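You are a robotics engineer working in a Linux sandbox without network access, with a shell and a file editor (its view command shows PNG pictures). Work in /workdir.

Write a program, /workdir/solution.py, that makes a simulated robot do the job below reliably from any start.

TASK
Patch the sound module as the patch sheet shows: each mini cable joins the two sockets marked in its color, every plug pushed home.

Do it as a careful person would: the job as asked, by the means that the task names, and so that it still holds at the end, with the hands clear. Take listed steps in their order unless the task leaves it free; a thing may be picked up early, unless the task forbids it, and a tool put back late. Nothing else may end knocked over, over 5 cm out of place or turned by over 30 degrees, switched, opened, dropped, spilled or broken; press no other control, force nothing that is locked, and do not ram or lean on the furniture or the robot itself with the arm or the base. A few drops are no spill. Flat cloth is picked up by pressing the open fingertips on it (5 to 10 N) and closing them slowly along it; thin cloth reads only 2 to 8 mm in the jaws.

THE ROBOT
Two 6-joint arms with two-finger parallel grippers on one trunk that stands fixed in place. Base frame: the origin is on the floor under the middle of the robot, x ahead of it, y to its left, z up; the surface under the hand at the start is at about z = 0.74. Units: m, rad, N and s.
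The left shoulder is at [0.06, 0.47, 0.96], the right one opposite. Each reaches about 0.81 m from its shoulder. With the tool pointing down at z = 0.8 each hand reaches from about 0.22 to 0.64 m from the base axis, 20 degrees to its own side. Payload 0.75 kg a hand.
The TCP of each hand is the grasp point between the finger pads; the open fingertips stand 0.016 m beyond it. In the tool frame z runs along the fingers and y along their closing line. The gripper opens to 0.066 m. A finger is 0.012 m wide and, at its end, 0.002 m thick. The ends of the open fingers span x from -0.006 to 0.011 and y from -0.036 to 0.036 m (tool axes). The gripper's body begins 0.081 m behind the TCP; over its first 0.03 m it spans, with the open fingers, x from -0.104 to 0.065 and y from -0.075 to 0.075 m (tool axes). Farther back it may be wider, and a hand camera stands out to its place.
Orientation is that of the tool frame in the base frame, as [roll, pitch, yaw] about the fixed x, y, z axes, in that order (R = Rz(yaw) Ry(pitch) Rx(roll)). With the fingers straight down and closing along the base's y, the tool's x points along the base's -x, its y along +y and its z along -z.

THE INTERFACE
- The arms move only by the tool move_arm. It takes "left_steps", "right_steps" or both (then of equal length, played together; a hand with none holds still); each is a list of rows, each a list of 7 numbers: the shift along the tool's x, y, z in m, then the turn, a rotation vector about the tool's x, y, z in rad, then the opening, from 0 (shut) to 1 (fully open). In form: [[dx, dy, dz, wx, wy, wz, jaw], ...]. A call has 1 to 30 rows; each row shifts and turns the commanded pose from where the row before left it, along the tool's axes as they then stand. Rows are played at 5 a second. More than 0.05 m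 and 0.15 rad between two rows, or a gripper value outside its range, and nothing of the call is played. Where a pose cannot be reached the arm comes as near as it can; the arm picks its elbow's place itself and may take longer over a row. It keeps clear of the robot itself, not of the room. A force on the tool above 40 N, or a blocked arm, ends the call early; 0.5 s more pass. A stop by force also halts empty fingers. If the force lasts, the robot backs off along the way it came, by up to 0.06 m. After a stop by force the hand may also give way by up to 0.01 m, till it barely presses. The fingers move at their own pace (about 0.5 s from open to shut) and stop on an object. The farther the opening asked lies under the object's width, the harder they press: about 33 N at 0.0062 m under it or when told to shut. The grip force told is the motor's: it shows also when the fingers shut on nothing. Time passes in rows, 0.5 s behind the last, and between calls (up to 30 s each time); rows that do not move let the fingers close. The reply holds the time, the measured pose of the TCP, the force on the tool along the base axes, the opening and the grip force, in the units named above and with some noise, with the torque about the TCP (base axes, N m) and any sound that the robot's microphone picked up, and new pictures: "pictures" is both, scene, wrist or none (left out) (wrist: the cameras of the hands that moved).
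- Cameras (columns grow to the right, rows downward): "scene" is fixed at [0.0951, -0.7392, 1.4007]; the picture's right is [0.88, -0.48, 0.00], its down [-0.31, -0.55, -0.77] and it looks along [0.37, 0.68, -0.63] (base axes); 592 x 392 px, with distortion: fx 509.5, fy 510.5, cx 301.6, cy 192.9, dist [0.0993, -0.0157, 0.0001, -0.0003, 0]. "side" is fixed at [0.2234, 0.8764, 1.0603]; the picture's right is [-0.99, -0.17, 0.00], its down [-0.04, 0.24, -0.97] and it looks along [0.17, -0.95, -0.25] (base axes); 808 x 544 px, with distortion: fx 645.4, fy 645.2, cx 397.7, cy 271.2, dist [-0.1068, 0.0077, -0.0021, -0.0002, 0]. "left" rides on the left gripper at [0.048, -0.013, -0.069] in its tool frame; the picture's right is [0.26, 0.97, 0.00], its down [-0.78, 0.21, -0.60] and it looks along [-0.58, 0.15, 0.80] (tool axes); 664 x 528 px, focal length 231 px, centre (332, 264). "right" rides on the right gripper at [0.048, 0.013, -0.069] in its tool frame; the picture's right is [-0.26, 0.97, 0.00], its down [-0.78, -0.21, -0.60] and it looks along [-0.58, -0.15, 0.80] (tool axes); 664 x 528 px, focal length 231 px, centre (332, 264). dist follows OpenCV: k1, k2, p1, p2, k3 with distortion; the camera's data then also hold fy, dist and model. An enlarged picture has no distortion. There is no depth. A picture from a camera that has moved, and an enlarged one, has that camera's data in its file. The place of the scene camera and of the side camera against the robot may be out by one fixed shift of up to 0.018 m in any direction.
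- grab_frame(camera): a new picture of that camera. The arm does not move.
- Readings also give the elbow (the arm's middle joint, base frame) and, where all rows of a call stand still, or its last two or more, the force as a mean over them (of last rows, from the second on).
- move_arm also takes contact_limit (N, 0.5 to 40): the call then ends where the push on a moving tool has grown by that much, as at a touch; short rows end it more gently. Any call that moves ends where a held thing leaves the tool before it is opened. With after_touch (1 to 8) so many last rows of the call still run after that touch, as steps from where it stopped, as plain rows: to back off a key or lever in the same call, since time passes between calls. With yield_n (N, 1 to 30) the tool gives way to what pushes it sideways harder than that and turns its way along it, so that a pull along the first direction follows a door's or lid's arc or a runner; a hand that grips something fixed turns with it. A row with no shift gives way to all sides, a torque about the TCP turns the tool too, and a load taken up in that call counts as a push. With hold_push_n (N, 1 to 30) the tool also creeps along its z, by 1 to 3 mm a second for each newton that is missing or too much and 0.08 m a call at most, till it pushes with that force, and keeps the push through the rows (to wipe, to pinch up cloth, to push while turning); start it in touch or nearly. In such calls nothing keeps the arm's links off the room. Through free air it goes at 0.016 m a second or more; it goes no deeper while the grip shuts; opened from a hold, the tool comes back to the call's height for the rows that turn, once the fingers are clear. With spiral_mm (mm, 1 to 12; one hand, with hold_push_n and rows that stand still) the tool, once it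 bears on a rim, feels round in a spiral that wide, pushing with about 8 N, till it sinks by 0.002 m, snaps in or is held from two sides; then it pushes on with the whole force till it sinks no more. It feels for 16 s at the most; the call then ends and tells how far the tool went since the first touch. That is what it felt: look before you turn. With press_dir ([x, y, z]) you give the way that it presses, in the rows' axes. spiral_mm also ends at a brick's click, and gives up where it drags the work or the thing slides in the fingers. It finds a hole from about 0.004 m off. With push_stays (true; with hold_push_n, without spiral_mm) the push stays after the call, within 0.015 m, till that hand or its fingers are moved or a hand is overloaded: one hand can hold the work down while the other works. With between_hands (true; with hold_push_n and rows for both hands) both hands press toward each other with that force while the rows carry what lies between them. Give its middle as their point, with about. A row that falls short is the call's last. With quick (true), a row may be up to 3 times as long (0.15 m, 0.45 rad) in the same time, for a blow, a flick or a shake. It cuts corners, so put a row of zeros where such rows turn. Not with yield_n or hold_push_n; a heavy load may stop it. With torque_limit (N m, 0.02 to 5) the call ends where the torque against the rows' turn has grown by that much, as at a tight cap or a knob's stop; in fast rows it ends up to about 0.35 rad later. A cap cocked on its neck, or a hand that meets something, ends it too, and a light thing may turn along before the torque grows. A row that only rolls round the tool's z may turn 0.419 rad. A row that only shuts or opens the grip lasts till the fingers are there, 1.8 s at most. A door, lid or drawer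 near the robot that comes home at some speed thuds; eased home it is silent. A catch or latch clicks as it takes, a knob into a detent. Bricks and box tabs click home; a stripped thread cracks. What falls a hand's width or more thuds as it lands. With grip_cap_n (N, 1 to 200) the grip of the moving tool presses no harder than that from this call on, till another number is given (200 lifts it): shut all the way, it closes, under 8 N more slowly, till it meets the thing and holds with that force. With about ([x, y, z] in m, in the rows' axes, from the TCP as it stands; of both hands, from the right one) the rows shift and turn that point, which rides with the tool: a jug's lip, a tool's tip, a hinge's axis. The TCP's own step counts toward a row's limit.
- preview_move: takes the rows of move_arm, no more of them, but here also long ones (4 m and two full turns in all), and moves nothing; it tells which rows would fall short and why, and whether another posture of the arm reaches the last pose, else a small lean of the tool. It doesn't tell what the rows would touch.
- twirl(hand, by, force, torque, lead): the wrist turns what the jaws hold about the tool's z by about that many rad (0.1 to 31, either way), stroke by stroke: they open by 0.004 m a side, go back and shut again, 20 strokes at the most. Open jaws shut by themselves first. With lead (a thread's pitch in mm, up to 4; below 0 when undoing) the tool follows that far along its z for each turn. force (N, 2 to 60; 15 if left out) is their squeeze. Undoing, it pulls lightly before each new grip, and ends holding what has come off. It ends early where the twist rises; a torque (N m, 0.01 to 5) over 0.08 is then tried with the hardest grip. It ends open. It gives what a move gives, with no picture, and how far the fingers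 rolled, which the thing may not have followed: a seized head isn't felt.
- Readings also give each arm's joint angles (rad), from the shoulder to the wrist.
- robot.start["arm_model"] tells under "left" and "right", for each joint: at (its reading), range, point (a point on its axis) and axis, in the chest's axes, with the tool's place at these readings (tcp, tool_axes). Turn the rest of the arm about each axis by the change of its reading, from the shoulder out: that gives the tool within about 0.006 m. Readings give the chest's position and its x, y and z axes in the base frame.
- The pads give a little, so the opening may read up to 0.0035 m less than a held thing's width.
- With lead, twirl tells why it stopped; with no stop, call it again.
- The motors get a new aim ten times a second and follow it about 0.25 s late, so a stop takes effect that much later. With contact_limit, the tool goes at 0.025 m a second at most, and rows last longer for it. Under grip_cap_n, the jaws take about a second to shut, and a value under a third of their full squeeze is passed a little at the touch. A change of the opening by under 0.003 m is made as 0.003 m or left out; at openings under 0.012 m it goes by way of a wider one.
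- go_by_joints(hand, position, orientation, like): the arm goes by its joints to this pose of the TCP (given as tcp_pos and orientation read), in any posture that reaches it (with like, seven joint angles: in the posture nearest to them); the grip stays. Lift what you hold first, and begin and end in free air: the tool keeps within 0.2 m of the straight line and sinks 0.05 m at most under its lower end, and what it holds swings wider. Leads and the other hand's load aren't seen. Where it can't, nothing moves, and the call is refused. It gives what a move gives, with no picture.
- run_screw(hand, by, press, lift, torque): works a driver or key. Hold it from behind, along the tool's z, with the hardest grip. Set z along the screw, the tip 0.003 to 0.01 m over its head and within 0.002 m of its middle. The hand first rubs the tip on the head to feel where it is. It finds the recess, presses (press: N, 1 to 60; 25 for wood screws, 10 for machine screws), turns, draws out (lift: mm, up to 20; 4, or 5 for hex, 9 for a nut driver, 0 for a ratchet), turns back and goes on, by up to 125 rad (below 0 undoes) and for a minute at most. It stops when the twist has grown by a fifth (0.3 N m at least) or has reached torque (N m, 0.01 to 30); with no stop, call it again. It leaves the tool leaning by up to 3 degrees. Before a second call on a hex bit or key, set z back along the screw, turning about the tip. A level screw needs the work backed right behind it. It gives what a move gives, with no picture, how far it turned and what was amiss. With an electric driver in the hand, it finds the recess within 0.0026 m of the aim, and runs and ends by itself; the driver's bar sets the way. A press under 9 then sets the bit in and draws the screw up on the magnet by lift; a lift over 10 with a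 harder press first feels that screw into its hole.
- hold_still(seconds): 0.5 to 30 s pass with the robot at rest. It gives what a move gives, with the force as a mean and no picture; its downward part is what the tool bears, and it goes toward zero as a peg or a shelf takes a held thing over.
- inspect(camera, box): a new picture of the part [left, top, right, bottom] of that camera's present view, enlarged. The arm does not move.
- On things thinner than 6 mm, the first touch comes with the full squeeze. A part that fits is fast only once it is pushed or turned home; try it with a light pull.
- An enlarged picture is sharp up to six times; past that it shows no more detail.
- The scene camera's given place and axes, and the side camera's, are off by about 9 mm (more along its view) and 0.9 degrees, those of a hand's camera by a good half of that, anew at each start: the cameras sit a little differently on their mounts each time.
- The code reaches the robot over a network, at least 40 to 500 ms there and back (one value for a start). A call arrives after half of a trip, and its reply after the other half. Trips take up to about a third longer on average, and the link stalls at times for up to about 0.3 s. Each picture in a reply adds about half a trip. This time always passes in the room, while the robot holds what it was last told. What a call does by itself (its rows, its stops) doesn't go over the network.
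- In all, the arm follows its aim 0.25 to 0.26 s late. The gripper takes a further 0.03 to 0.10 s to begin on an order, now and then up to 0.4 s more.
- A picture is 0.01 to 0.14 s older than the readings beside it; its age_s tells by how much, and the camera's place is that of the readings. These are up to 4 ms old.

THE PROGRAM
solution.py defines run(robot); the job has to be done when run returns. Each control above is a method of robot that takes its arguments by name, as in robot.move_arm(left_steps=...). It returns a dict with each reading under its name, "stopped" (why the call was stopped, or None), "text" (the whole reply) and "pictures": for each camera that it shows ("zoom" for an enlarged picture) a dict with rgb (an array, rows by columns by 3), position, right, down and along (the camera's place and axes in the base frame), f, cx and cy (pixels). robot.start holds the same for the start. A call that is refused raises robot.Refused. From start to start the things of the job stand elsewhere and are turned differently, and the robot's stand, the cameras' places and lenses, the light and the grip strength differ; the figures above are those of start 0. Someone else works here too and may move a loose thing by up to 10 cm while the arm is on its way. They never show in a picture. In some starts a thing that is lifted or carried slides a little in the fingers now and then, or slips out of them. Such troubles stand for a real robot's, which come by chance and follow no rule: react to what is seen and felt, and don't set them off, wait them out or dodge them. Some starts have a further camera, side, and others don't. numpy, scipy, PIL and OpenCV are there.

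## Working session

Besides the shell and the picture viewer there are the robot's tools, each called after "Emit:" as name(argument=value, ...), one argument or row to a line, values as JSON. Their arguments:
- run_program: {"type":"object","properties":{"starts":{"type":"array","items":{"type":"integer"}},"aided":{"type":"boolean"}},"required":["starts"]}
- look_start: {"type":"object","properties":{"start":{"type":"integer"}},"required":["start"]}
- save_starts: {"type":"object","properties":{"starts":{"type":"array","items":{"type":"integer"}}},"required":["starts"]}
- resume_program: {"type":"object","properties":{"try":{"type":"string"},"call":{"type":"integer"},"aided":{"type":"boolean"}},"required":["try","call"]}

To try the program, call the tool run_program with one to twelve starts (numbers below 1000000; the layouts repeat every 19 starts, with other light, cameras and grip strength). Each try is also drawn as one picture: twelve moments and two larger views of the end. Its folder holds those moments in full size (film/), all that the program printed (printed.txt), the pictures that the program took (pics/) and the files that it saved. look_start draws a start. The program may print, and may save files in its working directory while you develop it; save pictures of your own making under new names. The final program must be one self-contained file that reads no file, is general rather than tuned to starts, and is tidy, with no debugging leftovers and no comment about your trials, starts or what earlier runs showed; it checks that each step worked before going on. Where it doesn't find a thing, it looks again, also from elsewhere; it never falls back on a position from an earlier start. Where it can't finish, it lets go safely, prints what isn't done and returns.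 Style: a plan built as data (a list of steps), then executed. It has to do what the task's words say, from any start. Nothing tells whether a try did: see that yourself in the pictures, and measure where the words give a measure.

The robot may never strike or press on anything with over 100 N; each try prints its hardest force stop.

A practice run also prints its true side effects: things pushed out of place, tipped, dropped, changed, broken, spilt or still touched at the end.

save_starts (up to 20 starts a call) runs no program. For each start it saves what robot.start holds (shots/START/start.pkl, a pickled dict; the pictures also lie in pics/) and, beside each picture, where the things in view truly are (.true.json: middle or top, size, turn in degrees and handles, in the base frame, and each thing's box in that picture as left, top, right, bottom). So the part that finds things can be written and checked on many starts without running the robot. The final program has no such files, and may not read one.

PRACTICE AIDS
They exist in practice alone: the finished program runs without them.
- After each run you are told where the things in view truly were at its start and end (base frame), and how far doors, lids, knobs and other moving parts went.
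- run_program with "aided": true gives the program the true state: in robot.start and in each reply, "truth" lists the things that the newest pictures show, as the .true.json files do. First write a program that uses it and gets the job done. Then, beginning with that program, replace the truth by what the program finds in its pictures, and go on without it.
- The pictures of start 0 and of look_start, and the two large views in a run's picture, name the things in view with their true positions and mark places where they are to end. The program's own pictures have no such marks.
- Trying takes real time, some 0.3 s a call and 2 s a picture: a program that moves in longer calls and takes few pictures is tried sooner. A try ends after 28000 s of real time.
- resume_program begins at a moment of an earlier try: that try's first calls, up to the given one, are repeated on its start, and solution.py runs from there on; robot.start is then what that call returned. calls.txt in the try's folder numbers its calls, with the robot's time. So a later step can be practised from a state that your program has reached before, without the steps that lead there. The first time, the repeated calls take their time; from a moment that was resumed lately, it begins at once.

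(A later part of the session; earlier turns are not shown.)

```bash
cd /workdir && cat src/e_plug.py src/f_world.py src/g_rig.py
```

```text
# --------------------------------------------------------------------- plugs
# A plug's frame has its origin at the pin's tip and its z along the pin, away from the cable.

PIN, BARREL_END, PLUG_END = 0.014, 0.040, 0.050
PIN_RADIUS, BARREL_RADIUS = 0.00175, 0.0055
PLUG_MIDDLE = 0.027


def plug_frame(point, axis, back=0.0):
    """The frame of a plug whose axis passes through point, so far back from its tip."""
    return frame(aligning(Z, axis), point + back * axis)


def on_axis(plug, back):
    return plug[:3, 3] - np.multiply.outer(back, plug[:3, 2])


def plug_radius(back):
    return np.interp(back, (0, 0.0025, PIN, PIN + 1e-6, BARREL_END, BARREL_END + 1e-6, PLUG_END, PLUG_END + 1e-6),
                     (0.001, PIN_RADIUS, PIN_RADIUS, BARREL_RADIUS, BARREL_RADIUS, 0.0045, 0.0028, PIN_RADIUS))


SIDE_BACKS = np.r_[np.linspace(0.0152, 0.0388, 12), np.linspace(0.0415, 0.0488, 4), np.linspace(0.0035, 0.011, 4)]
RIM_ANGLES = np.array([-60, -50, -40, -30, 30, 40, 50, 60]) * DEG
ON_PIN = np.r_[np.tile(SIDE_BACKS < PIN, 2), np.zeros(len(RIM_ANGLES), bool)]
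ON_RIM = np.arange(len(ON_PIN)) >= 2 * len(SIDE_BACKS)


def plug_outline(plug, inner=False):
    """Points of a plug's silhouette, seen from the origin, and their outward directions.

    They lie on both sides and on the front rim; inner asks for the rim's near arc, which
    lies inside the silhouette when the front face shows.
    """
    tip, axis = plug[:3, 3], plug[:3, 2]
    side = unit(np.cross(axis, tip))
    near = np.cross(axis, side)
    radius = plug_radius(SIDE_BACKS)[:, None]
    lean = radius / abs(tip @ near)
    points = [on_axis(plug, SIDE_BACKS) + radius * (sign * side * np.sqrt(1 - lean.clip(0, 1) ** 2) + lean * near)
              for sign in (-1, 1)]
    rim = on_axis(plug, PIN)
    bulge = near if inner or rim @ axis > 0 else -near
    points.append(rim + BARREL_RADIUS * (np.outer(np.sin(RIM_ANGLES), side) + np.outer(np.cos(RIM_ANGLES), bulge)))
    return np.vstack(points), np.repeat([-side, side, axis], [len(part) for part in points], 0)


def nudged(plug, step):
    """The plug shifted by step[:3] and turned about its middle by step[3:]."""
    return plug_frame(on_axis(plug, PLUG_MIDDLE) + step[:3], unit(plug[:3, 2] + plug[:3, :2] @ step[3:]), PLUG_MIDDLE)


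def fit_plug(picture, likeness, plug, plane, slack):
    """Fit a plug's silhouette to the picture: its frame in the camera and the share that matches.

    The plug is expected in the plane z = 0 of the given frame, within slack (metres, radians).
    """
    offsets, steps = np.linspace(-1, 1, 33), np.diag([1e-5] * 3 + [1e-3] * 2)
    for reach in (0.005, 0.003, 0.0015, 0.001, 0.0008):
        points, ways = plug_outline(plug)
        if not points[:, 2].min() > 0.03:
            return plug, 0
        seen, scale = picture.pixel(points), picture.focus / points[:, 2].mean()
        outward = unit(picture.pixel(points + 1e-4 * ways) - seen)[:, None]
        span, step = max(reach * scale, 2.5), max(reach * scale / 16, 0.7)
        lines = np.array([picture.pixel(plug_outline(plug, True)[0]), seen])[:, :, None] + outward * span * offsets[:, None]
        inner, outer = (sample(picture.smooth, lines + sign * step * outward) for sign in (-1, 1))
        contrast = np.sqrt(length(inner - outer) / length(inner).mean(2, keepdims=True)).mean(0)
        inner, outer = (sample(likeness, line + sign * (step + 1.8) * outward) for line, sign in zip(lines, (-1, 1)))
        gate = np.where(ON_PIN[:, None], 0.5 * (reach < 0.002), np.clip(inner - 0.7 * outer, 0, 0.7) / 0.7)
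        offset, strength = peaks(contrast * gate * (1 - 0.3 * offsets ** 2), offsets)
        shown = picture.shows(seen, 3) & picture.clear(seen)
        found, sharp = seen + outward[:, 0] * (offset * span)[:, None], shown & (strength > 0.08)
        noise = 0.25 + 0.00004 * scale

        def misses(plug):
            across = ((picture.pixel(plug_outline(plug)[0]) - found) * outward[:, 0]).sum(1)
            height = (on_axis(plug, PLUG_MIDDLE) - plane[:3, 3]) @ plane[:3, 2]
            return np.r_[across / noise, height / slack[0], plug[:3, 2] @ plane[:3, 2] / slack[1]]

        for narrowing in (1, 0.5, 0.25, 0.15):
            miss = misses(plug)
            slopes = np.transpose([(misses(nudged(plug, step)) - miss) / step.max() for step in steps])
            width = max(1.5, 0.6 * span * narrowing / noise)
            weight = np.r_[sharp * np.where(ON_PIN, 0.15, 0.3) / (1 + (miss[:-2] / width) ** 2) ** 2, 1, 1]
            pull = slopes.T * weight * (1 if reach < 0.002 else np.r_[np.full(len(sharp), width ** -2), 1, 1])
            plug = nudged(plug, -np.linalg.solve(pull @ slopes + np.diag([1e4] * 3 + [10] * 2), pull @ miss))
    hits = sharp & (abs(misses(plug)[:-2]) < 3)
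    fit_plug.last = found, hits, shown  # DEV
    if (hits & ON_RIM).sum() < 3 or (hits & ~ON_PIN).sum() < 14:
        return plug, 0
    return plug, hits[~ON_PIN].sum() / shown[~ON_PIN].sum()


@functools.cache
def plug_template(angle, cell):
    """Weights that reward a plug's colour on its body and punish it around; centred on its middle."""
    half = int(0.034 / cell) + 1
    x, y = (np.indices((6 * half + 3,) * 2) - (3 * half + 1)) * cell / 3
    back = PLUG_MIDDLE - x * np.cos(angle) - y * np.sin(angle)
    aside = abs(y * np.cos(angle) - x * np.sin(angle))
    body = (back > PIN) & (back < 0.058) & (aside < plug_radius(back))
    around = (back > 0.005) & (back < 0.058) & (aside < 0.0095) & ((back < PIN - 0.001) | (aside > plug_radius(back) + 0.001))
    weights = (body / body.sum() - around / around.sum()).astype(np.float32)
    return 9 * cv2.resize(weights, (2 * half + 1,) * 2, interpolation=cv2.INTER_AREA)


def spot_plugs(picture, likeness, plane, spread, swing, scales):
    """Rough frames of plug-shaped patches in a plane, the likeliest first.

    They lie within spread of the plane's origin and point within swing of its x.
    """
    cell = 0.0014
    axis = np.arange(-spread - 0.035, spread + 0.035, cell)
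    x, y = np.meshgrid(axis, axis, indexing="ij")
    points = carry(plane, np.stack([x, y, 0 * x], -1))
    pixels = picture.pixel(points)
    soft = blur(likeness, max(0.3, 0.4 * cell * picture.focus / length(plane[:3, 3])))
    flat = sample(soft, pixels) * picture.shows(pixels) * (np.hypot(x, y) < spread + 0.035)
    rows, columns = np.nonzero(blur(flat, 2) > 0.55)
    if not len(rows):
        return []
    window = np.s_[max(0, rows.min() - 25):rows.max() + 25, max(0, columns.min() - 25):columns.max() + 25]
    flat, points = flat[window], points[window]
    angles = np.arange(-swing, swing + 0.01, 12 * DEG)
    kinds = list(itertools.product(angles, scales))
    scores = np.array([cv2.filter2D(flat, -1, plug_template(angle, cell / scale)) for angle, scale in kinds])
    best = scores.max(0)
    tops = np.argwhere((best == cv2.dilate(best, np.ones((13, 13)))) & (best > 0.33))
    plugs = []
    for i, j in tops[np.argsort(-best[tuple(tops.T)])[:4]]:
        angle, scale = kinds[scores[:, i, j].argmax()]
        plugs.append(plug_frame(points[i, j] / scale, plane[:3, :3] @ about(Z, angle)[:, 0], PLUG_MIDDLE))
    return plugs



# ------------------------------------------------------------------ obstacles

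class World:
    """What is known of the room: boxes for the arms to keep clear of."""

    def __init__(self):
        self.panel = self.sheet = None
        self.wiring = {}  # for each colour, the two sockets that it is to join
        self.entered = {}  # for each socket that has a pin in it, the plug's colour
        self.seated = set()  # the sockets whose plugs are pushed home

    def place_panel(self, sightings):
        turn = np.mean([rotation_vector(panel)[2] for panel in sightings])
        self.panel = frame(about(Z, turn), [*np.mean(sightings, 0)[:2, 3], PANEL_Z])

    def socket(self, socket):
        return carry(self.panel, PANEL.dot(socket))

    def plug_box(self, socket):
        return frame(self.panel[:3, :3], self.socket(socket) + 0.024 * Z), (0.005, 0.005, 0.024)

    def boxes(self, but=None):
        """Poses and half sizes: the table, the robot's deck and bases, the module, its plugs and the sheet."""
        boxes = [(shift((0.7, 0, TABLE_Z - 0.1)), (0.6, 1.5, 0.1)), (shift((0, 0, 0.735)), (0.17, 0.65, 0.1))]
        boxes += [(shift((0.06, 0.47 * side, 0.92)), (0.08, 0.08, 0.09)) for side in (-1, 1)]
        if self.panel is not None:
            boxes += [(self.panel @ shift((-0.009, 0, -0.025)), (0.092, 0.166, 0.025)),
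                      (self.panel @ shift((0.052, 0.048, 0.009)), (0.011, 0.083, 0.009))]
            boxes += [self.plug_box(socket) for socket in self.entered if socket != but]
        if self.sheet is not None:
            half = (SHEET_TOP - SHEET_FOOT) / 2
            boxes.append((self.sheet @ shift((SHEET_FOOT + half, 0, -0.1)), (half + 0.01, SHEET_SIDE + 0.015, 0.11)))
        return boxes

    def gaps(self, arm, joints, opening=None, boxes=None):
        """For each posture, the arm's gap to each box (last axis); negative where they overlap."""
        centres, radii = arm.spheres(joints, opening)
        gaps = []
        for pose, half in boxes or self.boxes():
            beyond = abs((centres - pose[:3, 3]) @ pose[:3, :3]) - half
            gaps.append((length(beyond.clip(0)) + beyond.max(-1).clip(None, 0) - radii).min(-1))
        return np.stack(gaps, -1)


def crowding(gaps, room):
    """A cost that grows as gaps fall below room, and steeply where things overlap."""
    return (1 - gaps / room).clip(0) ** 2 + 300 * (-0.003 - gaps).clip(0)


def gap_between(arms, postures):
    """The least gap between the two arms, for each pair of postures."""
    (a, a_radii), (b, b_radii) = (arm.spheres(joints) for arm, joints in zip(arms, postures))
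    return (length(a[..., :, None, :] - b[..., None, :, :]) - a_radii[:, None] - b_radii).min((-1, -2))


def shortfall(gaps, wanted):
    """How far gaps along a way fall below what is wanted, or below what its two ends have."""
    return max(0, (np.minimum(wanted, np.minimum(gaps[0], gaps[-1])) - gaps).max())


# ------------------------------------------------------------ moving, looking

ROW_SHIFT, ROW_TURN, CALL_ROWS = 0.047, 0.142, 30
CABLE_REACH = 0.225
DETOURS = sorted(itertools.product((0, 0.03, 0.07, 0.12, -0.04), (0, 0.04, 0.08, 0.13)), key=length)


class Rig:
    """Both arms: straight moves, routes around obstacles, pushes, grips and pictures."""

    def __init__(self, robot, world):
        self.robot, self.world = robot, world
        self.arms = [Arm(name, robot.start) for name in HANDS]
        self.dropped = {}
        self.chance, self.whim = np.random.default_rng(0), 0.0  # after trouble, choices vary a little

    def other(self, arm):
        return self.arms[arm is self.arms[0]]

    def read(self, reply):
        for arm in self.arms:
            arm.read(reply)
        return reply

    def check_grips(self):
        lost = [arm for arm in self.arms if arm.grip and arm.opening < 0.004]
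        for arm in lost:
            colour, arm.grip = arm.grip.colour, None
            self.dropped[colour] = arm.pose[:3, 3]
        if lost:
            raise Trouble(f"the {colour} cable slipped out of the {lost[0].name} hand")

    def command(self, aims, free=False, **options):
        """One call of move_arm through joint commands for some arms; returns its reply. Free moves touch nothing."""
        before = {arm: arm.joints for arm in aims}
        rows = {arm.name + "_steps": [[*row, arm.jaw] for row in arm.steps(aim).tolist()] for arm, aim in aims.items()}
        reply = self.read(self.robot.move_arm(**rows, **options))
        for arm, aim in aims.items():
            arm.lead = np.zeros(6) if reply["stopped"] else aim[-1] - arm.joints
            if free and not reply["stopped"]:
                arm.follow(before[arm], aim)
        return reply

    def play(self, tracks, pace=0.85, eased=False, **options):
        """Play joint tracks of equal length, one for each moving arm.

        pace is the share of full speed. An eased move starts and ends softly, so that cables swing little.
        With a contact limit, tells whether a touch ended the move.
        """
        aims = {arm: arm.aims(track) for arm, track in tracks.items()}
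        steps = np.array([arm.steps(aim) for arm, aim in aims.items()])
        sizes = np.maximum(length(steps[..., :3]) / ROW_SHIFT, length(steps[..., 3:]) / ROW_TURN).max(0)
        way = np.r_[0, np.cumsum(sizes + 1e-9)]
        rows = way[-1] / pace * (np.pi / 2 if eased else 1)
        calls = int(rows / CALL_ROWS) + 1
        shares = np.linspace(0, 1, int(rows / calls) + 2)
        for done in range(calls):
            marks = way[-1] * (done + (np.sin(shares * np.pi / 2) ** 2 if eased else shares)) / calls
            reply = self.command({arm: np.transpose([np.interp(marks, way, joint) for joint in aim.T])
                                  for arm, aim in aims.items()}, free=True, **options)
            astray = max(abs(arm.lead).max() for arm in aims)
            for arm in aims:
                arm.lead = arm.lead.clip(-arm.play(arm.joints), arm.play(arm.joints))
            self.check_grips()
            if reply["stopped"] and "contact_limit" in options:
                return True
            if reply["stopped"] or astray > 0.1:
                raise Trouble(f"a move ended early ({reply['stopped'] or 'it fell short'})")
        return False

    def track(self, arm, poses):
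        """Joints through poses that begin near the present one."""
        joints, margin = arm.solve(poses)
        if margin.min() < -0.12 or abs(np.diff([arm.joints, *joints], axis=0)).max() > 0.6:
            raise Trouble(f"the {arm.name} hand cannot go straight there")
        return joints

    def straight(self, arm, pose, pace=0.6, **options):
        """Move the tool along a straight line."""
        return self.play({arm: self.track(arm, blend(arm.pose, pose, np.linspace(0, 1, 13)[1:]))}, pace, **options)

    def nudge(self, arm, turns, free=True):
        """Turn the shoulder or the wrist a little, slowing down toward the end; the other joints relax."""
        shares = (0.3, 0.6, 0.82, 0.94, 1) if turns[1] else (0.6, 1)
        start, goal = arm.aims([arm.joints + turns])
        goal = np.where(SHOULDER + WRIST, goal, arm.joints)
        if self.command({arm: start + np.outer((0, *shares), goal - start)}, free)["stopped"]:
            raise Trouble(f"the {arm.name} hand has met something")
        self.check_grips()

    def press(self, arm, poses, forces):
        """Go through poses, one a row, with the joints wound up to push straight down with these forces."""
        aims = arm.aims(self.track(arm, poses)) + np.outer([0, *forces], arm.give(-Z))
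        reply = self.command({arm: aims})
        self.check_grips()
        return reply

    def tether(self, places):
        """The length spanned by a cable that is held at both ends, for the hands at these places."""
        ends = [place for arm, place in zip(self.arms, places) if arm.grip]
        held = [arm.grip.colour for arm in self.arms if arm.grip]
        ends += [self.world.socket(socket) + 0.02 * Z for socket, colour in self.world.entered.items() if [colour] == held]
        return length(ends[0] - ends[1]) if len(ends) == 2 else np.zeros(len(places[0]))

    def way(self, arm, goal, detour, floor):
        """The way to joint angles, bowed up and inward by a detour: joints, places, and its lack of room."""
        parts = np.linspace(0, 1, 25)
        joints = arm.joints + np.outer(parts, goal - arm.joints)
        poses = arm.links(joints)[0]
        if any(detour):
            bow = np.sin(np.pi * parts)[:, None] ** 0.7
            poses = shift(bow * (detour[0] * Z + detour[1] * level(arm.shoulder - poses[:, :3, 3]))) @ poses
            joints, margin = arm.solve(poses)
            if margin.min() < min(0, margin[0]) - 0.02 or abs(np.diff(joints, axis=0)).max() > 0.45:
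                return joints, poses[:, :3, 3], np.inf
        lack = shortfall(self.world.gaps(arm, joints), 0.035) + shortfall(poses[:, 2, 3] - floor, 0)
        return joints, poses[:, :3, 3], lack

    def ways(self, goals, floor):
        """The joint tracks to goals with the least detours that leave room, and their lack of room."""
        way = functools.cache(lambda arm, detour: self.way(arm, goals.get(arm, arm.joints), detour, floor))
        choices = itertools.product(*(DETOURS if arm in goals else DETOURS[:1] for arm in self.arms))
        least, best = np.inf, None
        for detours in sorted(choices, key=lambda detours: length(detours).sum()):
            tracks, places, lacks = zip(*map(way, self.arms, detours))
            lack = sum(lacks) + shortfall(CABLE_REACH - self.tether(places), 0)
            if lack < least:
                lack += shortfall(gap_between(self.arms, tracks), 0.04)
            if lack < least:
                least, best = lack, tracks
            if least < 0.003:
                break
        return {arm: track[1:] for arm, track in zip(self.arms, best) if arm in goals}, least

    def route(self, goals, floor=0.0):
        """Move arms to joint goals, clear of things and above a floor; together, or else one after the other."""
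        tracks, lack = self.ways(goals, floor)
        if lack > 0.015 and len(goals) == 2:
            for first in self.arms:
                postures = [goals[arm] if arm is first else arm.joints for arm in self.arms]
                places = [arm.links(joints)[0][None, :3, 3] for arm, joints in zip(self.arms, postures)]
                early, early_lack = self.ways({first: goals[first]}, floor)
                if early_lack < 0.01 and gap_between(self.arms, postures) > 0.04 and self.tether(places) < CABLE_REACH + 0.02:
                    self.play(early, eased=bool(first.grip))
                    tracks, lack = self.ways(goals, floor)
                    break
        if lack > 0.035:
            raise Trouble("there is no clear way for the hands")
        self.play(tracks, eased=any(arm.grip for arm in goals))

    def cheapest(self, arm, poses, costs, what, room=0.03, further=lambda joints: 0):
        """The joints of the reachable pose that costs least, obstacles and further costs included."""
        joints, margin = arm.solve(poses)
        costs = costs + cramp(margin) + self.whim * self.chance.normal(size=len(margin))
        best = np.argsort(costs)[:150]
        costs = costs[best] + 2 * crowding(self.world.gaps(arm, joints[best]), room).sum(-1) + further(joints[best])
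        if costs.min() == np.inf:
            raise Trouble(f"the {arm.name} hand cannot reach {what}")
        return joints[best[costs.argmin()]]

    def wait(self, seconds):
        self.read(self.robot.hold_still(seconds=seconds))
        self.check_grips()

    def set_jaw(self, arm, opening, **options):
        """Open or shut the fingers where the hand stands."""
        arm.jaw = opening / FULL_OPENING
        self.command({arm: np.array([arm.joints + arm.lead] * 2)}, **options)

    def look(self, arm, target=None, size=0.0):
        """A picture from the hand, enlarged to about size metres around a target; fingers marked as hidden."""
        if target is None:
            picture = Picture(self.robot.grab_frame(camera=arm.name)["pictures"][arm.name])
        else:
            point, lens = carry(inverse(arm.pose @ arm.mount), target), arm.lens
            half = lens.size / 2 * min(1, size * lens.focus / max(point[2], 0.05) / lens.size[1])
            middle = np.clip(lens.pixel(point), half, lens.size - half)
            box = np.r_[middle - half, middle + half].round().astype(int).tolist()
            picture = Picture(self.robot.inspect(camera=arm.name, box=box)["pictures"]["zoom"])
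            for sign in [-arm.side] if arm.grip else [-1, 1]:
                picture.hide(carry(inverse(arm.mount), finger_corners(arm.opening, sign)))
        picture.pose = arm.pose @ arm.mount
        return picture


def cramp(margin):
    """A cost for postures near the joints' limits; infinite beyond them."""
    return np.where(margin > 0, (1 - margin / 0.25).clip(0) ** 2, np.inf)
```

```bash
cd /workdir && cat src/h_survey.py src/i_hold.py
```

```text
# ------------------------------------------------------------- finding things

def levelled(camera, board, slope=0.0):
    """A board's pose in the base frame, with the tilt error of the camera's pose taken out."""
    seen = camera @ board
    up = seen[:3, :3] @ (np.sin(slope), 0, np.cos(slope))
    return shift(camera[:3, 3]) @ frame(aligning(up, Z)) @ shift(-camera[:3, 3]) @ seen


def plugs_in(picture, colour, plane, spread, swing, scales, slack):
    """Plugs of a colour in a picture, as frames in the base frame; plane is where to expect them."""
    likeness, plane = picture.likeness(colour), inverse(picture.pose) @ plane
    fits = [fit_plug(picture, likeness, plug, plane, slack)
            for plug in spot_plugs(picture, likeness, plane, spread, swing, scales)]
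    return [picture.pose @ plug for plug, share in sorted(fits, key=lambda fit: -fit[1])
            if share > 0.58 and abs(carry(inverse(plane), on_axis(plug, PLUG_MIDDLE))[2]) < 0.06 + slack[0] / 3]


class Survey:
    """Finds the module, the sheet and the loose cables with the hands' cameras."""

    def __init__(self, rig):
        self.rig, self.world, self.arms = rig, rig.world, rig.arms
        self.lying = {}

    def view(self, arm, target, distance, pitch=0.0):
        """Joints that point the hand at a target from a distance, near the wished pitch."""
        turns, tilts, rolls, ways = combinations(np.arange(-90, 91, 15) * DEG, np.arange(-15, 46, 7.5) * DEG,
                                                 np.arange(-90, 91, 30) * DEG, distance * np.array([1, 1.2, 1.45]))
        poses = frame(attitude(turns, pitch + tilts, rolls), target) @ shift(np.outer(-ways, Z) - 0.02 * X)
        wished = attitude(0, pitch)
        costs = 3 * length(poses[:, :3, 2] - wished[:, 2]) + length(poses[:, :3, 0] - wished[:, 0]) + 2 * ways / distance
        return self.rig.cheapest(arm, poses, costs, "a view", room=0.06)

    def find_module(self):
        """Find the panel from above, and see where each camera sits on its hand."""
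        guess, panels, unseen = shift((0.43, 0, PANEL_Z)), [], list(self.arms)
        for pitch, x in ((8, 0.32), (-5, 0.3), (25, 0.34), (15, 0.26)):
            self.rig.route({arm: arm.solve(frame(attitude(0, pitch * DEG), (x, 0.13 * arm.side, 1.1)))[0]
                            for arm in self.arms})
            for arm in self.arms:
                picture = self.rig.look(arm)
                mount = find_mount(picture, arm.mount, arm.opening) if arm in unseen else None
                if mount is not None:
                    arm.mount = mount
                    unseen.remove(arm)
                camera = arm.pose @ arm.mount
                panel = PANEL.find(picture, inverse(camera) @ guess, 0.17)
                if panel is not None:
                    panels.append(levelled(camera, panel))
            if len(panels) >= 2 and not unseen:
                break
        if unseen or not panels or np.ptp(panels, axis=0)[:3, 3].max() > 0.06:
            raise Trouble("the module was not seen clearly")
        self.world.place_panel(panels)

    def read_sheet(self):
        """Find the sheet behind the module and read which sockets each colour joins."""
        guess = frame(about(Y, -SHEET_SLOPE), self.world.panel[:3, 3] + (0.22, 0, 0.135))
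        self.world.sheet = guess @ shift(0.04 * Z)
        for arm in sorted(self.arms, key=lambda arm: -arm.side * guess[1, 3]) * 2:
            other = self.rig.other(arm)
            self.rig.route({arm: self.view(arm, guess[:3, 3], 0.36, 60 * DEG), other: other.home})
            picture = self.rig.look(arm, guess[:3, 3] - 0.02 * Z, 0.46)
            sheet = SHEET.find(picture, inverse(picture.pose) @ guess, 0.13)
            if sheet is None:
                continue
            guess = levelled(picture.pose, sheet, SHEET_SLOPE)
            guess[2, 3] = TABLE_Z - SHEET_FOOT * np.sin(SHEET_SLOPE)
            self.world.sheet = guess
            discs = picture.pixel(carry(sheet, SHEET.dots[:, None] + 0.004 * about(Z, np.arange(6))[..., 0]))
            if not (picture.shows(discs) & picture.clear(discs)).all():
                continue
            shares = {colour: sample(picture.likeness(colour), discs).mean(1) for colour in COLOURS}
            wiring = {colour: [socket for socket, part in zip(SOCKETS, share) if part > 0.6]
                      for colour, share in shares.items() if share.max() > 0.6}
            if wiring and all(len(sockets) == 2 for sockets in wiring.values()):
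                self.world.wiring = wiring
                return
        raise Trouble("the patch sheet could not be read")

    def places(self):
        """Places to search: beside the module first, then all around it and on it."""
        return [carry(self.world.panel, (x, y, TABLE_Z - PANEL_Z))
                for x, y in ((-0.05, 0.3), (-0.05, -0.3), (-0.15, 0.2), (-0.15, -0.2), (-0.15, 0), (0.08, 0.27),
                             (0.08, -0.27), (-0.14, 0.42), (-0.14, -0.42), (0.03, 0.45), (0.03, -0.45), (0, 0.08), (0, -0.08))]

    def note_plugs(self, picture, colour, place, spread, scales):
        """The plugs of a colour that lie around a place; remembers where they are."""
        plane = shift([*place[:2], TABLE_Z + 0.008])
        plugs = plugs_in(picture, colour, plane, spread, np.pi, scales, (0.015, 0.15))[:2]
        if plugs:
            self.lying[colour] = np.mean([on_axis(plug, PLUG_MIDDLE) for plug in plugs], 0)
        return plugs

    def find_cables(self):
        """Look at the table on both sides of the module and note where the plugs lie."""
        places = dict(zip(self.arms, self.places()))
        self.rig.route({arm: self.view(arm, place, 0.3, 5 * DEG) for arm, place in places.items()})
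        for arm, place in places.items():
            picture = self.rig.look(arm, place, 0.46)
            for colour in self.world.wiring:
                self.note_plugs(picture, colour, place, 0.24, (1,))

    def search(self, colour):
        """Look for a cable where it fell or last lay, then all around; yields pictures and the plugs in them."""
        known = [self.rig.dropped.pop(colour, None), self.lying.get(colour)]
        for place in [place for place in known if place is not None] + self.places():
            place = np.array([*place[:2], TABLE_Z])
            arm = min(self.arms, key=lambda arm: length(place - arm.shoulder))
            other = self.rig.other(arm)
            over_module = (abs(carry(inverse(self.world.panel), place)[:2]) < (0.13, 0.19)).all()
            arm.jaw, other.jaw, arm.grip, other.grip = 1.0, 1.0, None, None
            self.rig.route({arm: self.view(arm, place, 0.22 if over_module else 0.15), other: other.home})
            picture = self.rig.look(arm, place, 0.26)
            plugs = self.note_plugs(picture, colour, place, 0.16, (1, 1.2))
            if plugs:
                yield picture, plugs


# ------------------------------------------------------------- holding plugs

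class Hold:
    """A way to hold a plug.

    angle is that between the fingers and the pin, which leans toward the camera; the fingers
    meet the axis so far back from the pin's tip, and so deep along their own length.
    """

    def __init__(self, angle, back, depth):
        self.angle, self.back = np.asarray(angle), back
        self.point = np.array([FINGER_MIDDLE, 0, FINGER_END - depth])

    def tool(self, plug, closing):
        """Tool poses that hold the plug so, once fingers that close along the given directions have squared it."""
        axis, angle = unit(plug[:3, 2] - (closing @ plug[:3, 2])[..., None] * closing), self.angle[..., None]
        z = axis * np.cos(angle) + np.cross(axis, closing) * np.sin(angle)
        axes = np.stack(np.broadcast_arrays(np.cross(closing, z), closing, z), -1)
        return frame(axes, on_axis(plug, self.back) - axes @ self.point)

    def plug(self):
        """The plug's frame in the tool frame."""
        return plug_frame(self.point, about(Y, self.angle)[:, 2], self.back)


# Holds for plugging in; the flatter ones reach farther.
INSERTS = [Hold(angle * DEG, 0.033, 0.011) for angle in (48, 52, 56)]
# A hold that keeps the fingers clear of a cable that curls behind its plug.
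BY_THE_FRONT = Hold(75 * DEG, 0.021, 0.008)
PICK_DEPTH, NARROW, ONE_PLUG = 0.0038, 0.024, (0.006, 0.0115)
CABLE, HANGING_Z = 0.3, 1.0


class Grip:
    """What a hand holds: a cable's colour and the plug's frame in the tool frame."""

    def __init__(self, colour, plug):
        self.colour, self.plug, self.sightings = colour, plug, []
        self.socket = None  # the socket that the pin is in
        self.curled = False  # whether the cable's other plug has evaded a hand

    def note(self, plug):
        """Take in one more sighting of the plug: the median of the last few counts."""
        self.sightings.append(on_axis(plug, np.array([0, BARREL_END])))
        tip, rear = np.median(self.sightings[-5:], 0)
        self.plug = plug_frame(tip, unit(tip - rear))

    def fit_to_insert(self):
        """Whether the plug sits deep in the fingers, by the rear of its barrel, at a usable angle."""
        place, axis = carry(inverse(self.plug), INSERTS[0].point), self.plug[:3, 2]
        return (length(place[:2]) < 0.008 and 0.025 < -place[2] < 0.043
                and 35 * DEG < np.arctan2(axis[0], axis[2]) < 64 * DEG and abs(axis[1]) < 0.35)


def upright(held, point, back, headings):
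    """Tool poses, toward the headings, that have a held plug pin down through point, so far back from its tip."""
    axes = aligning(held[:3, 2], -Z)
    axes = about(Z, headings - np.arctan2(axes[1, 2], axes[0, 2])) @ axes
    return frame(axes, point - axes @ on_axis(held, back))


def facing(plug):
    """A frame at the plug's middle with x along its pin and z toward the origin, as far as that goes."""
    middle, x = on_axis(plug, PLUG_MIDDLE), plug[:3, 2]
    y = unit(np.cross(x, middle))
    return frame(np.transpose([x, y, np.cross(x, y)]), middle)


def fit_grip(arm, picture):
    """Measure in a picture how the plug sits in the fingers; tells whether it was seen."""
    grip, tool, fits = arm.grip, inverse(arm.mount), []
    likeness, between = picture.likeness(grip.colour), tool @ frame(about(X, np.pi / 2))
    for slide in (0, -0.006, 0.006):
        fits.append(fit_plug(picture, likeness, tool @ grip.plug @ shift(slide * Z), between, (0.002, 0.2)))
        if fits[-1][1] > 0.72:
            break
    plug, share = max(fits, key=lambda fit: fit[1])
    g = arm.mount @ plug; print('   grip', round(share, 2), (carry(inverse(g), INSERTS[0].point) * 1e3).round(1), np.degrees(np.arctan2(g[:2, 2], g[2, 2])).round(1))  # DEV
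    if share > 0.5:
        grip.note(arm.mount @ plug)
    return share > 0.5


class Handling:
    """Picks a cable up and passes its ends between the hands till both hold them fit to plug in."""

    def __init__(self, rig, survey):
        self.rig, self.survey, self.world, self.arms = rig, survey, rig.world, rig.arms

    def sight(self, arm, colour, plug, spread=0.025):
        """The plug that is expected about there, as the hand sees it now. Looks again, and wider."""
        for spread in (spread, 0.06, 0.11):
            picture = self.rig.look(arm, on_axis(plug, PLUG_MIDDLE), 2 * spread + 0.06)
            plane = picture.pose @ facing(inverse(picture.pose) @ plug)
            swing, scales = (72 * DEG, (0.64, 0.8, 1, 1.25, 1.55)) if spread > 0.04 else (36 * DEG, (0.88, 1, 1.14))
            seen = plugs_in(picture, colour, plane, spread, swing, scales, (spread, 0.2))
            gaps = [length(on_axis(near, PLUG_MIDDLE) - plane[:3, 3]) for near in seen]
            if seen and min(gaps) < 1.3 * spread:
                return seen[np.argmin(gaps)]
            print('   not seen', spread)  # DEV
            self.rig.wait(1)
        raise Trouble(f"the {colour} plug is not where it was expected")

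    def home_in(self, arm, colour, plug, hold, tolerance, free=False, above=0.0):
        """Bring the open fingers round a plug by sight, or so far above it.

        The tolerance is across the pin, between the fingers and along the pin; it widens as tries go by.
        The hand keeps its attitude, unless the plug hangs free.
        """
        for tries in range(8):
            plug = self.sight(arm, colour, plug, 0.045 if free and not tries else 0.025)
            offset = carry(inverse(arm.pose), on_axis(plug, hold.back) + above * Z) - hold.point
            pose = hold.tool(plug, arm.pose[:3, 1])
            turn = length(rotation_vector(inverse(arm.pose) @ pose)) if free else 0
            print('   home', (offset @ about(Y, hold.angle) * 1e3).round(1), round(turn / DEG, 1), plug[:3, 2].round(2), arm.force)  # DEV
            if max(length(offset @ about(Y, hold.angle) / tolerance), turn / (7 * DEG)) < max(1, 0.3 * tries + 0.1):
                return
            if turn < 5 * DEG:
                pose = arm.pose @ shift(offset)
            aside = length(arm.pose[:2, :3] @ offset) - 0.003 if above else abs(offset[1])
            if length(offset) > 0.04 or aside > arm.opening / 2 - 0.005:
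                pose = shift(0.018 * Z) @ pose if above else retracted(pose, 0.022)
            self.rig.straight(arm, pose, pace=0.45)
        raise Trouble(f"the {arm.name} hand does not get round the {colour} plug")

    def shut(self, arm, colour, hold, **options):
        self.rig.set_jaw(arm, 0, **options)
        print('   shut', round(arm.opening, 4), arm.force)  # DEV
        if not ONE_PLUG[0] < arm.opening < ONE_PLUG[1]:
            raise Trouble(f"the {arm.name} hand did not get the {colour} plug alone")
        arm.grip = Grip(colour, hold.plug())

    def see_grip(self, arm):
        picture = self.rig.look(arm, carry(arm.pose, on_axis(arm.grip.plug, 0.022)), 0.06)
        return fit_grip(arm, picture)

    # ---- picking a cable off the table

    def pick_options(self, picture, plug, holds):
        """For each hand its best way to pick a lying plug, as (cost, arm, plug, hold, pose).

        Slanted fingers hold the plug ready to plug in; upright ones need less room.
        """
        rolls, angles, backs = combinations(np.arange(-30, 31, 10) * DEG, np.r_[48, 52, 56, 70:121:10] * DEG, (0.024, 0.028, 0.033))
        flat = plug_frame(on_axis(plug, PLUG_MIDDLE), level(plug[:3, 2]), PLUG_MIDDLE)
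        across = np.cross(Z, flat[:3, 2])
        poses = Hold(angles, backs, PICK_DEPTH).tool(flat, about(flat[:3, 2], rolls) @ -across)
        along, aside = combinations(np.linspace(-0.008, 0.008, 13), np.r_[-0.016:-0.007:0.001, 0.0075:0.017:0.001])
        under_fingers = on_axis(plug, backs[:, None] + along) + np.outer(aside, across) - 0.003 * Z
        cables = np.max([picture.likeness(colour) for colour in COLOURS], 0)
        clutter = (sample(cables, picture.pixel(carry(inverse(picture.pose), under_fingers))) > 0.6).mean(1)
        for arm in self.arms:
            joints, margin = arm.solve(poses)
            ready = (angles > holds[arm].angle - DEG) & (angles < INSERTS[-1].angle + DEG)
            costs = (np.where(ready, 3 * (angles - INSERTS[0].angle), 3.5 + 3 * (angles - np.pi / 2) ** 2)
                     + 8 * rolls ** 2 + 40 * abs(backs - 0.028) + 5 * np.tanh(8 * clutter) + length(plug[:3, 3] - arm.shoulder)
                     + crowding(self.world.gaps(arm, joints, NARROW)[:, 1:] - 0.003, 0.025).sum(1)
                     + cramp(np.minimum(margin, arm.solve(shift(0.06 * Z) @ poses)[1]))
                     + self.rig.whim * self.rig.chance.normal(size=2)[ready.astype(int)])
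            best = costs.argmin()
            yield costs[best], arm, plug, Hold(angles[best], backs[best], PICK_DEPTH), poses[best]

    def pick(self, colour, holds):
        """Find the cable, pick it up by one of its plugs and lift it till the other one hangs free."""
        for picture, plugs in self.survey.search(colour):
            options = [option for plug in plugs for option in self.pick_options(picture, plug, holds)]
            cost, arm, plug, hold, pose = min(options, key=lambda option: option[0])
            print('   pick', [round(float(o[0]), 2) for o in options], arm.name, plug[:3, 3].round(3), np.degrees(hold.angle).round(), hold.back)  # DEV
            if cost < 17:
                break
        else:
            raise Trouble(f"no {colour} plug was found within reach")
        other = self.rig.other(arm)
        arm.jaw = NARROW / FULL_OPENING
        self.rig.route({arm: arm.solve(shift(0.05 * Z) @ pose)[0], other: other.home})
        self.home_in(arm, colour, plug, hold, (0.003, 0.005, 0.004), above=0.006)
        self.touch_down(arm, 0.009)
        self.rig.set_jaw(arm, 0, grip_cap_n=14)
        if arm.opening > ONE_PLUG[1]:
            self.pass_over_neighbour(arm)
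        self.rig.straight(arm, shift(0.01 * Z) @ arm.pose, pace=0.35)
        self.shut(arm, colour, hold, grip_cap_n=200)
        self.rig.straight(arm, shift(0.05 * Z) @ arm.pose, pace=0.35)
        self.lift(arm)
        self.see_grip(arm)

    def touch_down(self, arm, distance):
        """Lower the fingertips till they rest lightly on the table."""
        z = arm.pose[2, 3]  # DEV
        self.rig.press(arm, shift(np.outer((0.4, 0.8, 1, 1), -distance * Z)) @ arm.pose, (0, 1, 2, -2))
        print('   touch', round((z - arm.pose[2, 3]) * 1e3, 1), arm.pose[2, 3].round(4), arm.force)  # DEV

    def pass_over_neighbour(self, arm):
        """Another cable is caught beside the plug: narrow the fingers above it, so that they come down inside it."""
        low = arm.pose
        print('   neighbour', round(arm.opening, 4))  # DEV
        self.rig.set_jaw(arm, 0.018)
        for _ in range(4):
            if arm.pose[2, 3] < low[2, 3] + 0.0035:
                self.rig.straight(arm, shift(0.0055 * Z) @ low)
        self.rig.set_jaw(arm, 0.0115)
        self.touch_down(arm, arm.pose[2, 3] - low[2, 3] + 0.002)
        self.rig.set_jaw(arm, 0)

    def lift(self, arm):
        """Raise the held end, as nearly straight up as the arm can, till the cable hangs clear."""
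        outward = level(arm.pose[:3, 3] - arm.shoulder)
        pitches, reaches = combinations(np.arange(0, 131, 10) * DEG, np.arange(-0.15, 0.151, 0.03))
        poses = frame(about(np.cross(outward, Z), pitches) @ arm.pose[:3, :3],
                      (*arm.pose[:2, 3], HANGING_Z + 0.27) + np.outer(reaches, outward))
        self.rig.route({arm: self.rig.cheapest(arm, poses, pitches + 15 * abs(reaches), "up")})

    # ---- taking the hanging end

    def presenting(self, arm, hanging):
        """Joints that hold the cable's end so that its other plug hangs at a place.

        One finger is above the other, so a pull cannot swivel the plug, and the cable leaves on the robot's side.
        """
        turns, pitches, rolls = combinations(np.arange(20, 101, 10) * DEG, np.arange(50, 101, 10) * DEG, np.arange(60, 106, 15) * DEG)
        axes = attitude(-arm.side * turns, pitches, arm.side * rolls)
        cable_end = hanging + (CABLE + 0.01) * Z + 0.02 * axes @ arm.grip.plug[:3, 2]
        poses = frame(axes, cable_end - axes @ on_axis(arm.grip.plug, PLUG_END))
        costs = 0.5 * abs(turns - 60 * DEG) + abs(pitches - 80 * DEG) + abs(rolls - 90 * DEG)
        return self.rig.cheapest(arm, poses, costs, "the middle", further=lambda joints: 0.5 * abs(joints - arm.joints).max(1))

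    def letting_hang(self, arm, hanging):
        """Joints that hold the plug pin down at a place."""
        outward, turns = level(hanging - arm.shoulder), np.arange(-70, 71, 10) * DEG
        poses = upright(arm.grip.plug, hanging, PLUG_MIDDLE, np.arctan2(outward[1], outward[0]) + turns)
        costs = abs(turns) + 3 * cramp(arm.solve(shift(-0.06 * Z) @ np.array([poses, retracted(poses, 0.07)]))[1].min(0))
        return self.rig.cheapest(arm, poses, costs, "the middle", further=lambda joints: 0.3 * abs(joints - arm.joints).max(1))

    def approach(self, arm, plug, hold, above, distance, inertia):
        """Joints that stand a distance short of holding a plug that hangs from above, with the hand clear of its cable."""
        turns, leans = combinations(np.arange(-70, 71, 10) * DEG, np.arange(-30, 31, 10) * DEG)
        sideways = unit(np.cross(-plug[:3, 2], about(Z, turns) @ level(plug[:3, 3] - arm.shoulder)))
        poses = hold.tool(plug, np.cos(leans)[:, None] * sideways + np.outer(np.sin(leans), plug[:3, 2]))
        body = hand_spheres(arm.side, FULL_OPENING)[:BODY_SPHERES]
        centres = body[:, :3] @ np.swapaxes(poses[:, :3, :3], 1, 2) + poses[:, None, :3, 3]
        gaps = (length(centres[:, :, None] - np.linspace(on_axis(plug, 0.065), above, 20)) - body[:, 3:]).min((1, 2))
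        costs = (6 * (1 - gaps / 0.045).clip(0) ** 2 + 4 * leans ** 2 + 0.5 * turns ** 2
                 + 2 * cramp(arm.solve(poses)[1] / 1.3))
        j = self.rig.cheapest(arm, retracted(poses, distance), costs, "the hanging plug", further=lambda joints: inertia * abs(joints - arm.joints).max(1)); k = abs(arm.solve(retracted(poses, distance))[0] - j).sum(1).argmin(); print('   approach', round(turns[k] / DEG), round(leans[k] / DEG), round(gaps[k], 3), j.round(2), plug[:3, 3].round(3), plug[:3, 2].round(2)); return j  # DEV
        return self.rig.cheapest(arm, retracted(poses, distance), costs, "the hanging plug",
                                 further=lambda joints: inertia * abs(joints - arm.joints).max(1))

    def let_hang(self, taker, holder, place):
        """Bring the taker's end down and let it hang. A cable keeps its bends, so it is first drawn straight."""
        self.rig.route({holder: self.presenting(holder, place), taker: self.letting_hang(taker, place + 0.05 * Z)})
        top, bottom = carry(holder.pose, on_axis(holder.grip.plug, PLUG_END + 0.01)), carry(taker.pose, on_axis(taker.grip.plug, PLUG_END))
        taker.grip, holder.grip.curled = None, False
        # The light grip lets the plug slide before the cable is strained.
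        self.rig.straight(taker, shift(top - (CABLE - 0.005) * Z - bottom) @ taker.pose, grip_cap_n=1, contact_limit=15)
        print('   stretched', (top - bottom).round(3), round(taker.opening, 4), taker.force, holder.force); self.rig.look(taker)  # DEV
        self.rig.set_jaw(taker, FULL_OPENING, grip_cap_n=200)
        self.rig.straight(taker, retracted(taker.pose, 0.07))
        return plug_frame(top - (CABLE - 0.01) * Z, -Z, PLUG_END)

    def take_hanging(self, taker, hold):
        """Let the cable hang from the other hand, and take its free end."""
        holder = self.rig.other(taker)
        colour, hold = holder.grip.colour, BY_THE_FRONT if holder.grip.curled and not taker.grip else hold
        # Over the module, a cable that slips lands within reach.
        place = np.array([np.clip(self.world.panel[0, 3] - 0.07, 0.31, 0.44), 0.02 * holder.side, HANGING_Z])
        plug, above = plug_frame(place, -Z, PLUG_MIDDLE), place + CABLE * Z
        if taker.grip:
            plug = self.let_hang(taker, holder, place)
        else:
            taker.jaw = 1.0
            self.rig.route({holder: self.presenting(holder, place), taker: self.approach(taker, plug, hold, above, 0.13, 0)},
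                           floor=HANGING_Z + 0.22)
            self.rig.wait(1.5)
            try:
                plug = self.sight(taker, colour, plug, 0.07)
            except Trouble:
                # A curled cable hangs less far down.
                plug = shift(0.1 * Z) @ plug
                self.rig.route({taker: self.approach(taker, plug, hold, above, 0.13, 0.4)})
                plug = self.sight(taker, colour, plug, 0.07)
        holder.grip.curled = not holder.grip.curled
        self.rig.route({taker: self.approach(taker, plug, hold, above, 0.075, 0.4)})
        self.home_in(taker, colour, plug, hold, (0.003, 0.007, 0.0035), free=True)
        self.shut(taker, colour, hold)
        holder.grip.curled = False
        self.rig.straight(taker, shift(0.045 * Z) @ retracted(taker.pose, 0.02))
        self.see_grip(taker)

    def lay_down(self):
        """Let go of a held cable, low over the table beside the module."""
        for arm in sorted(self.arms, key=lambda arm: arm.pose[2, 3]):
            if arm.grip and not self.rig.other(arm).grip and arm.grip.colour not in self.world.entered.values():
                self.lift(arm)
                place = self.survey.places()[arm.side < 0]
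                for distance in (0.3, 0.04):
                    self.rig.route({arm: self.survey.view(arm, place, distance)})
            if arm.grip:
                self.rig.dropped[arm.grip.colour], arm.grip = arm.pose[:3, 3], None
                self.rig.set_jaw(arm, NARROW)
                self.rig.straight(arm, retracted(arm.pose, 0.06))
```

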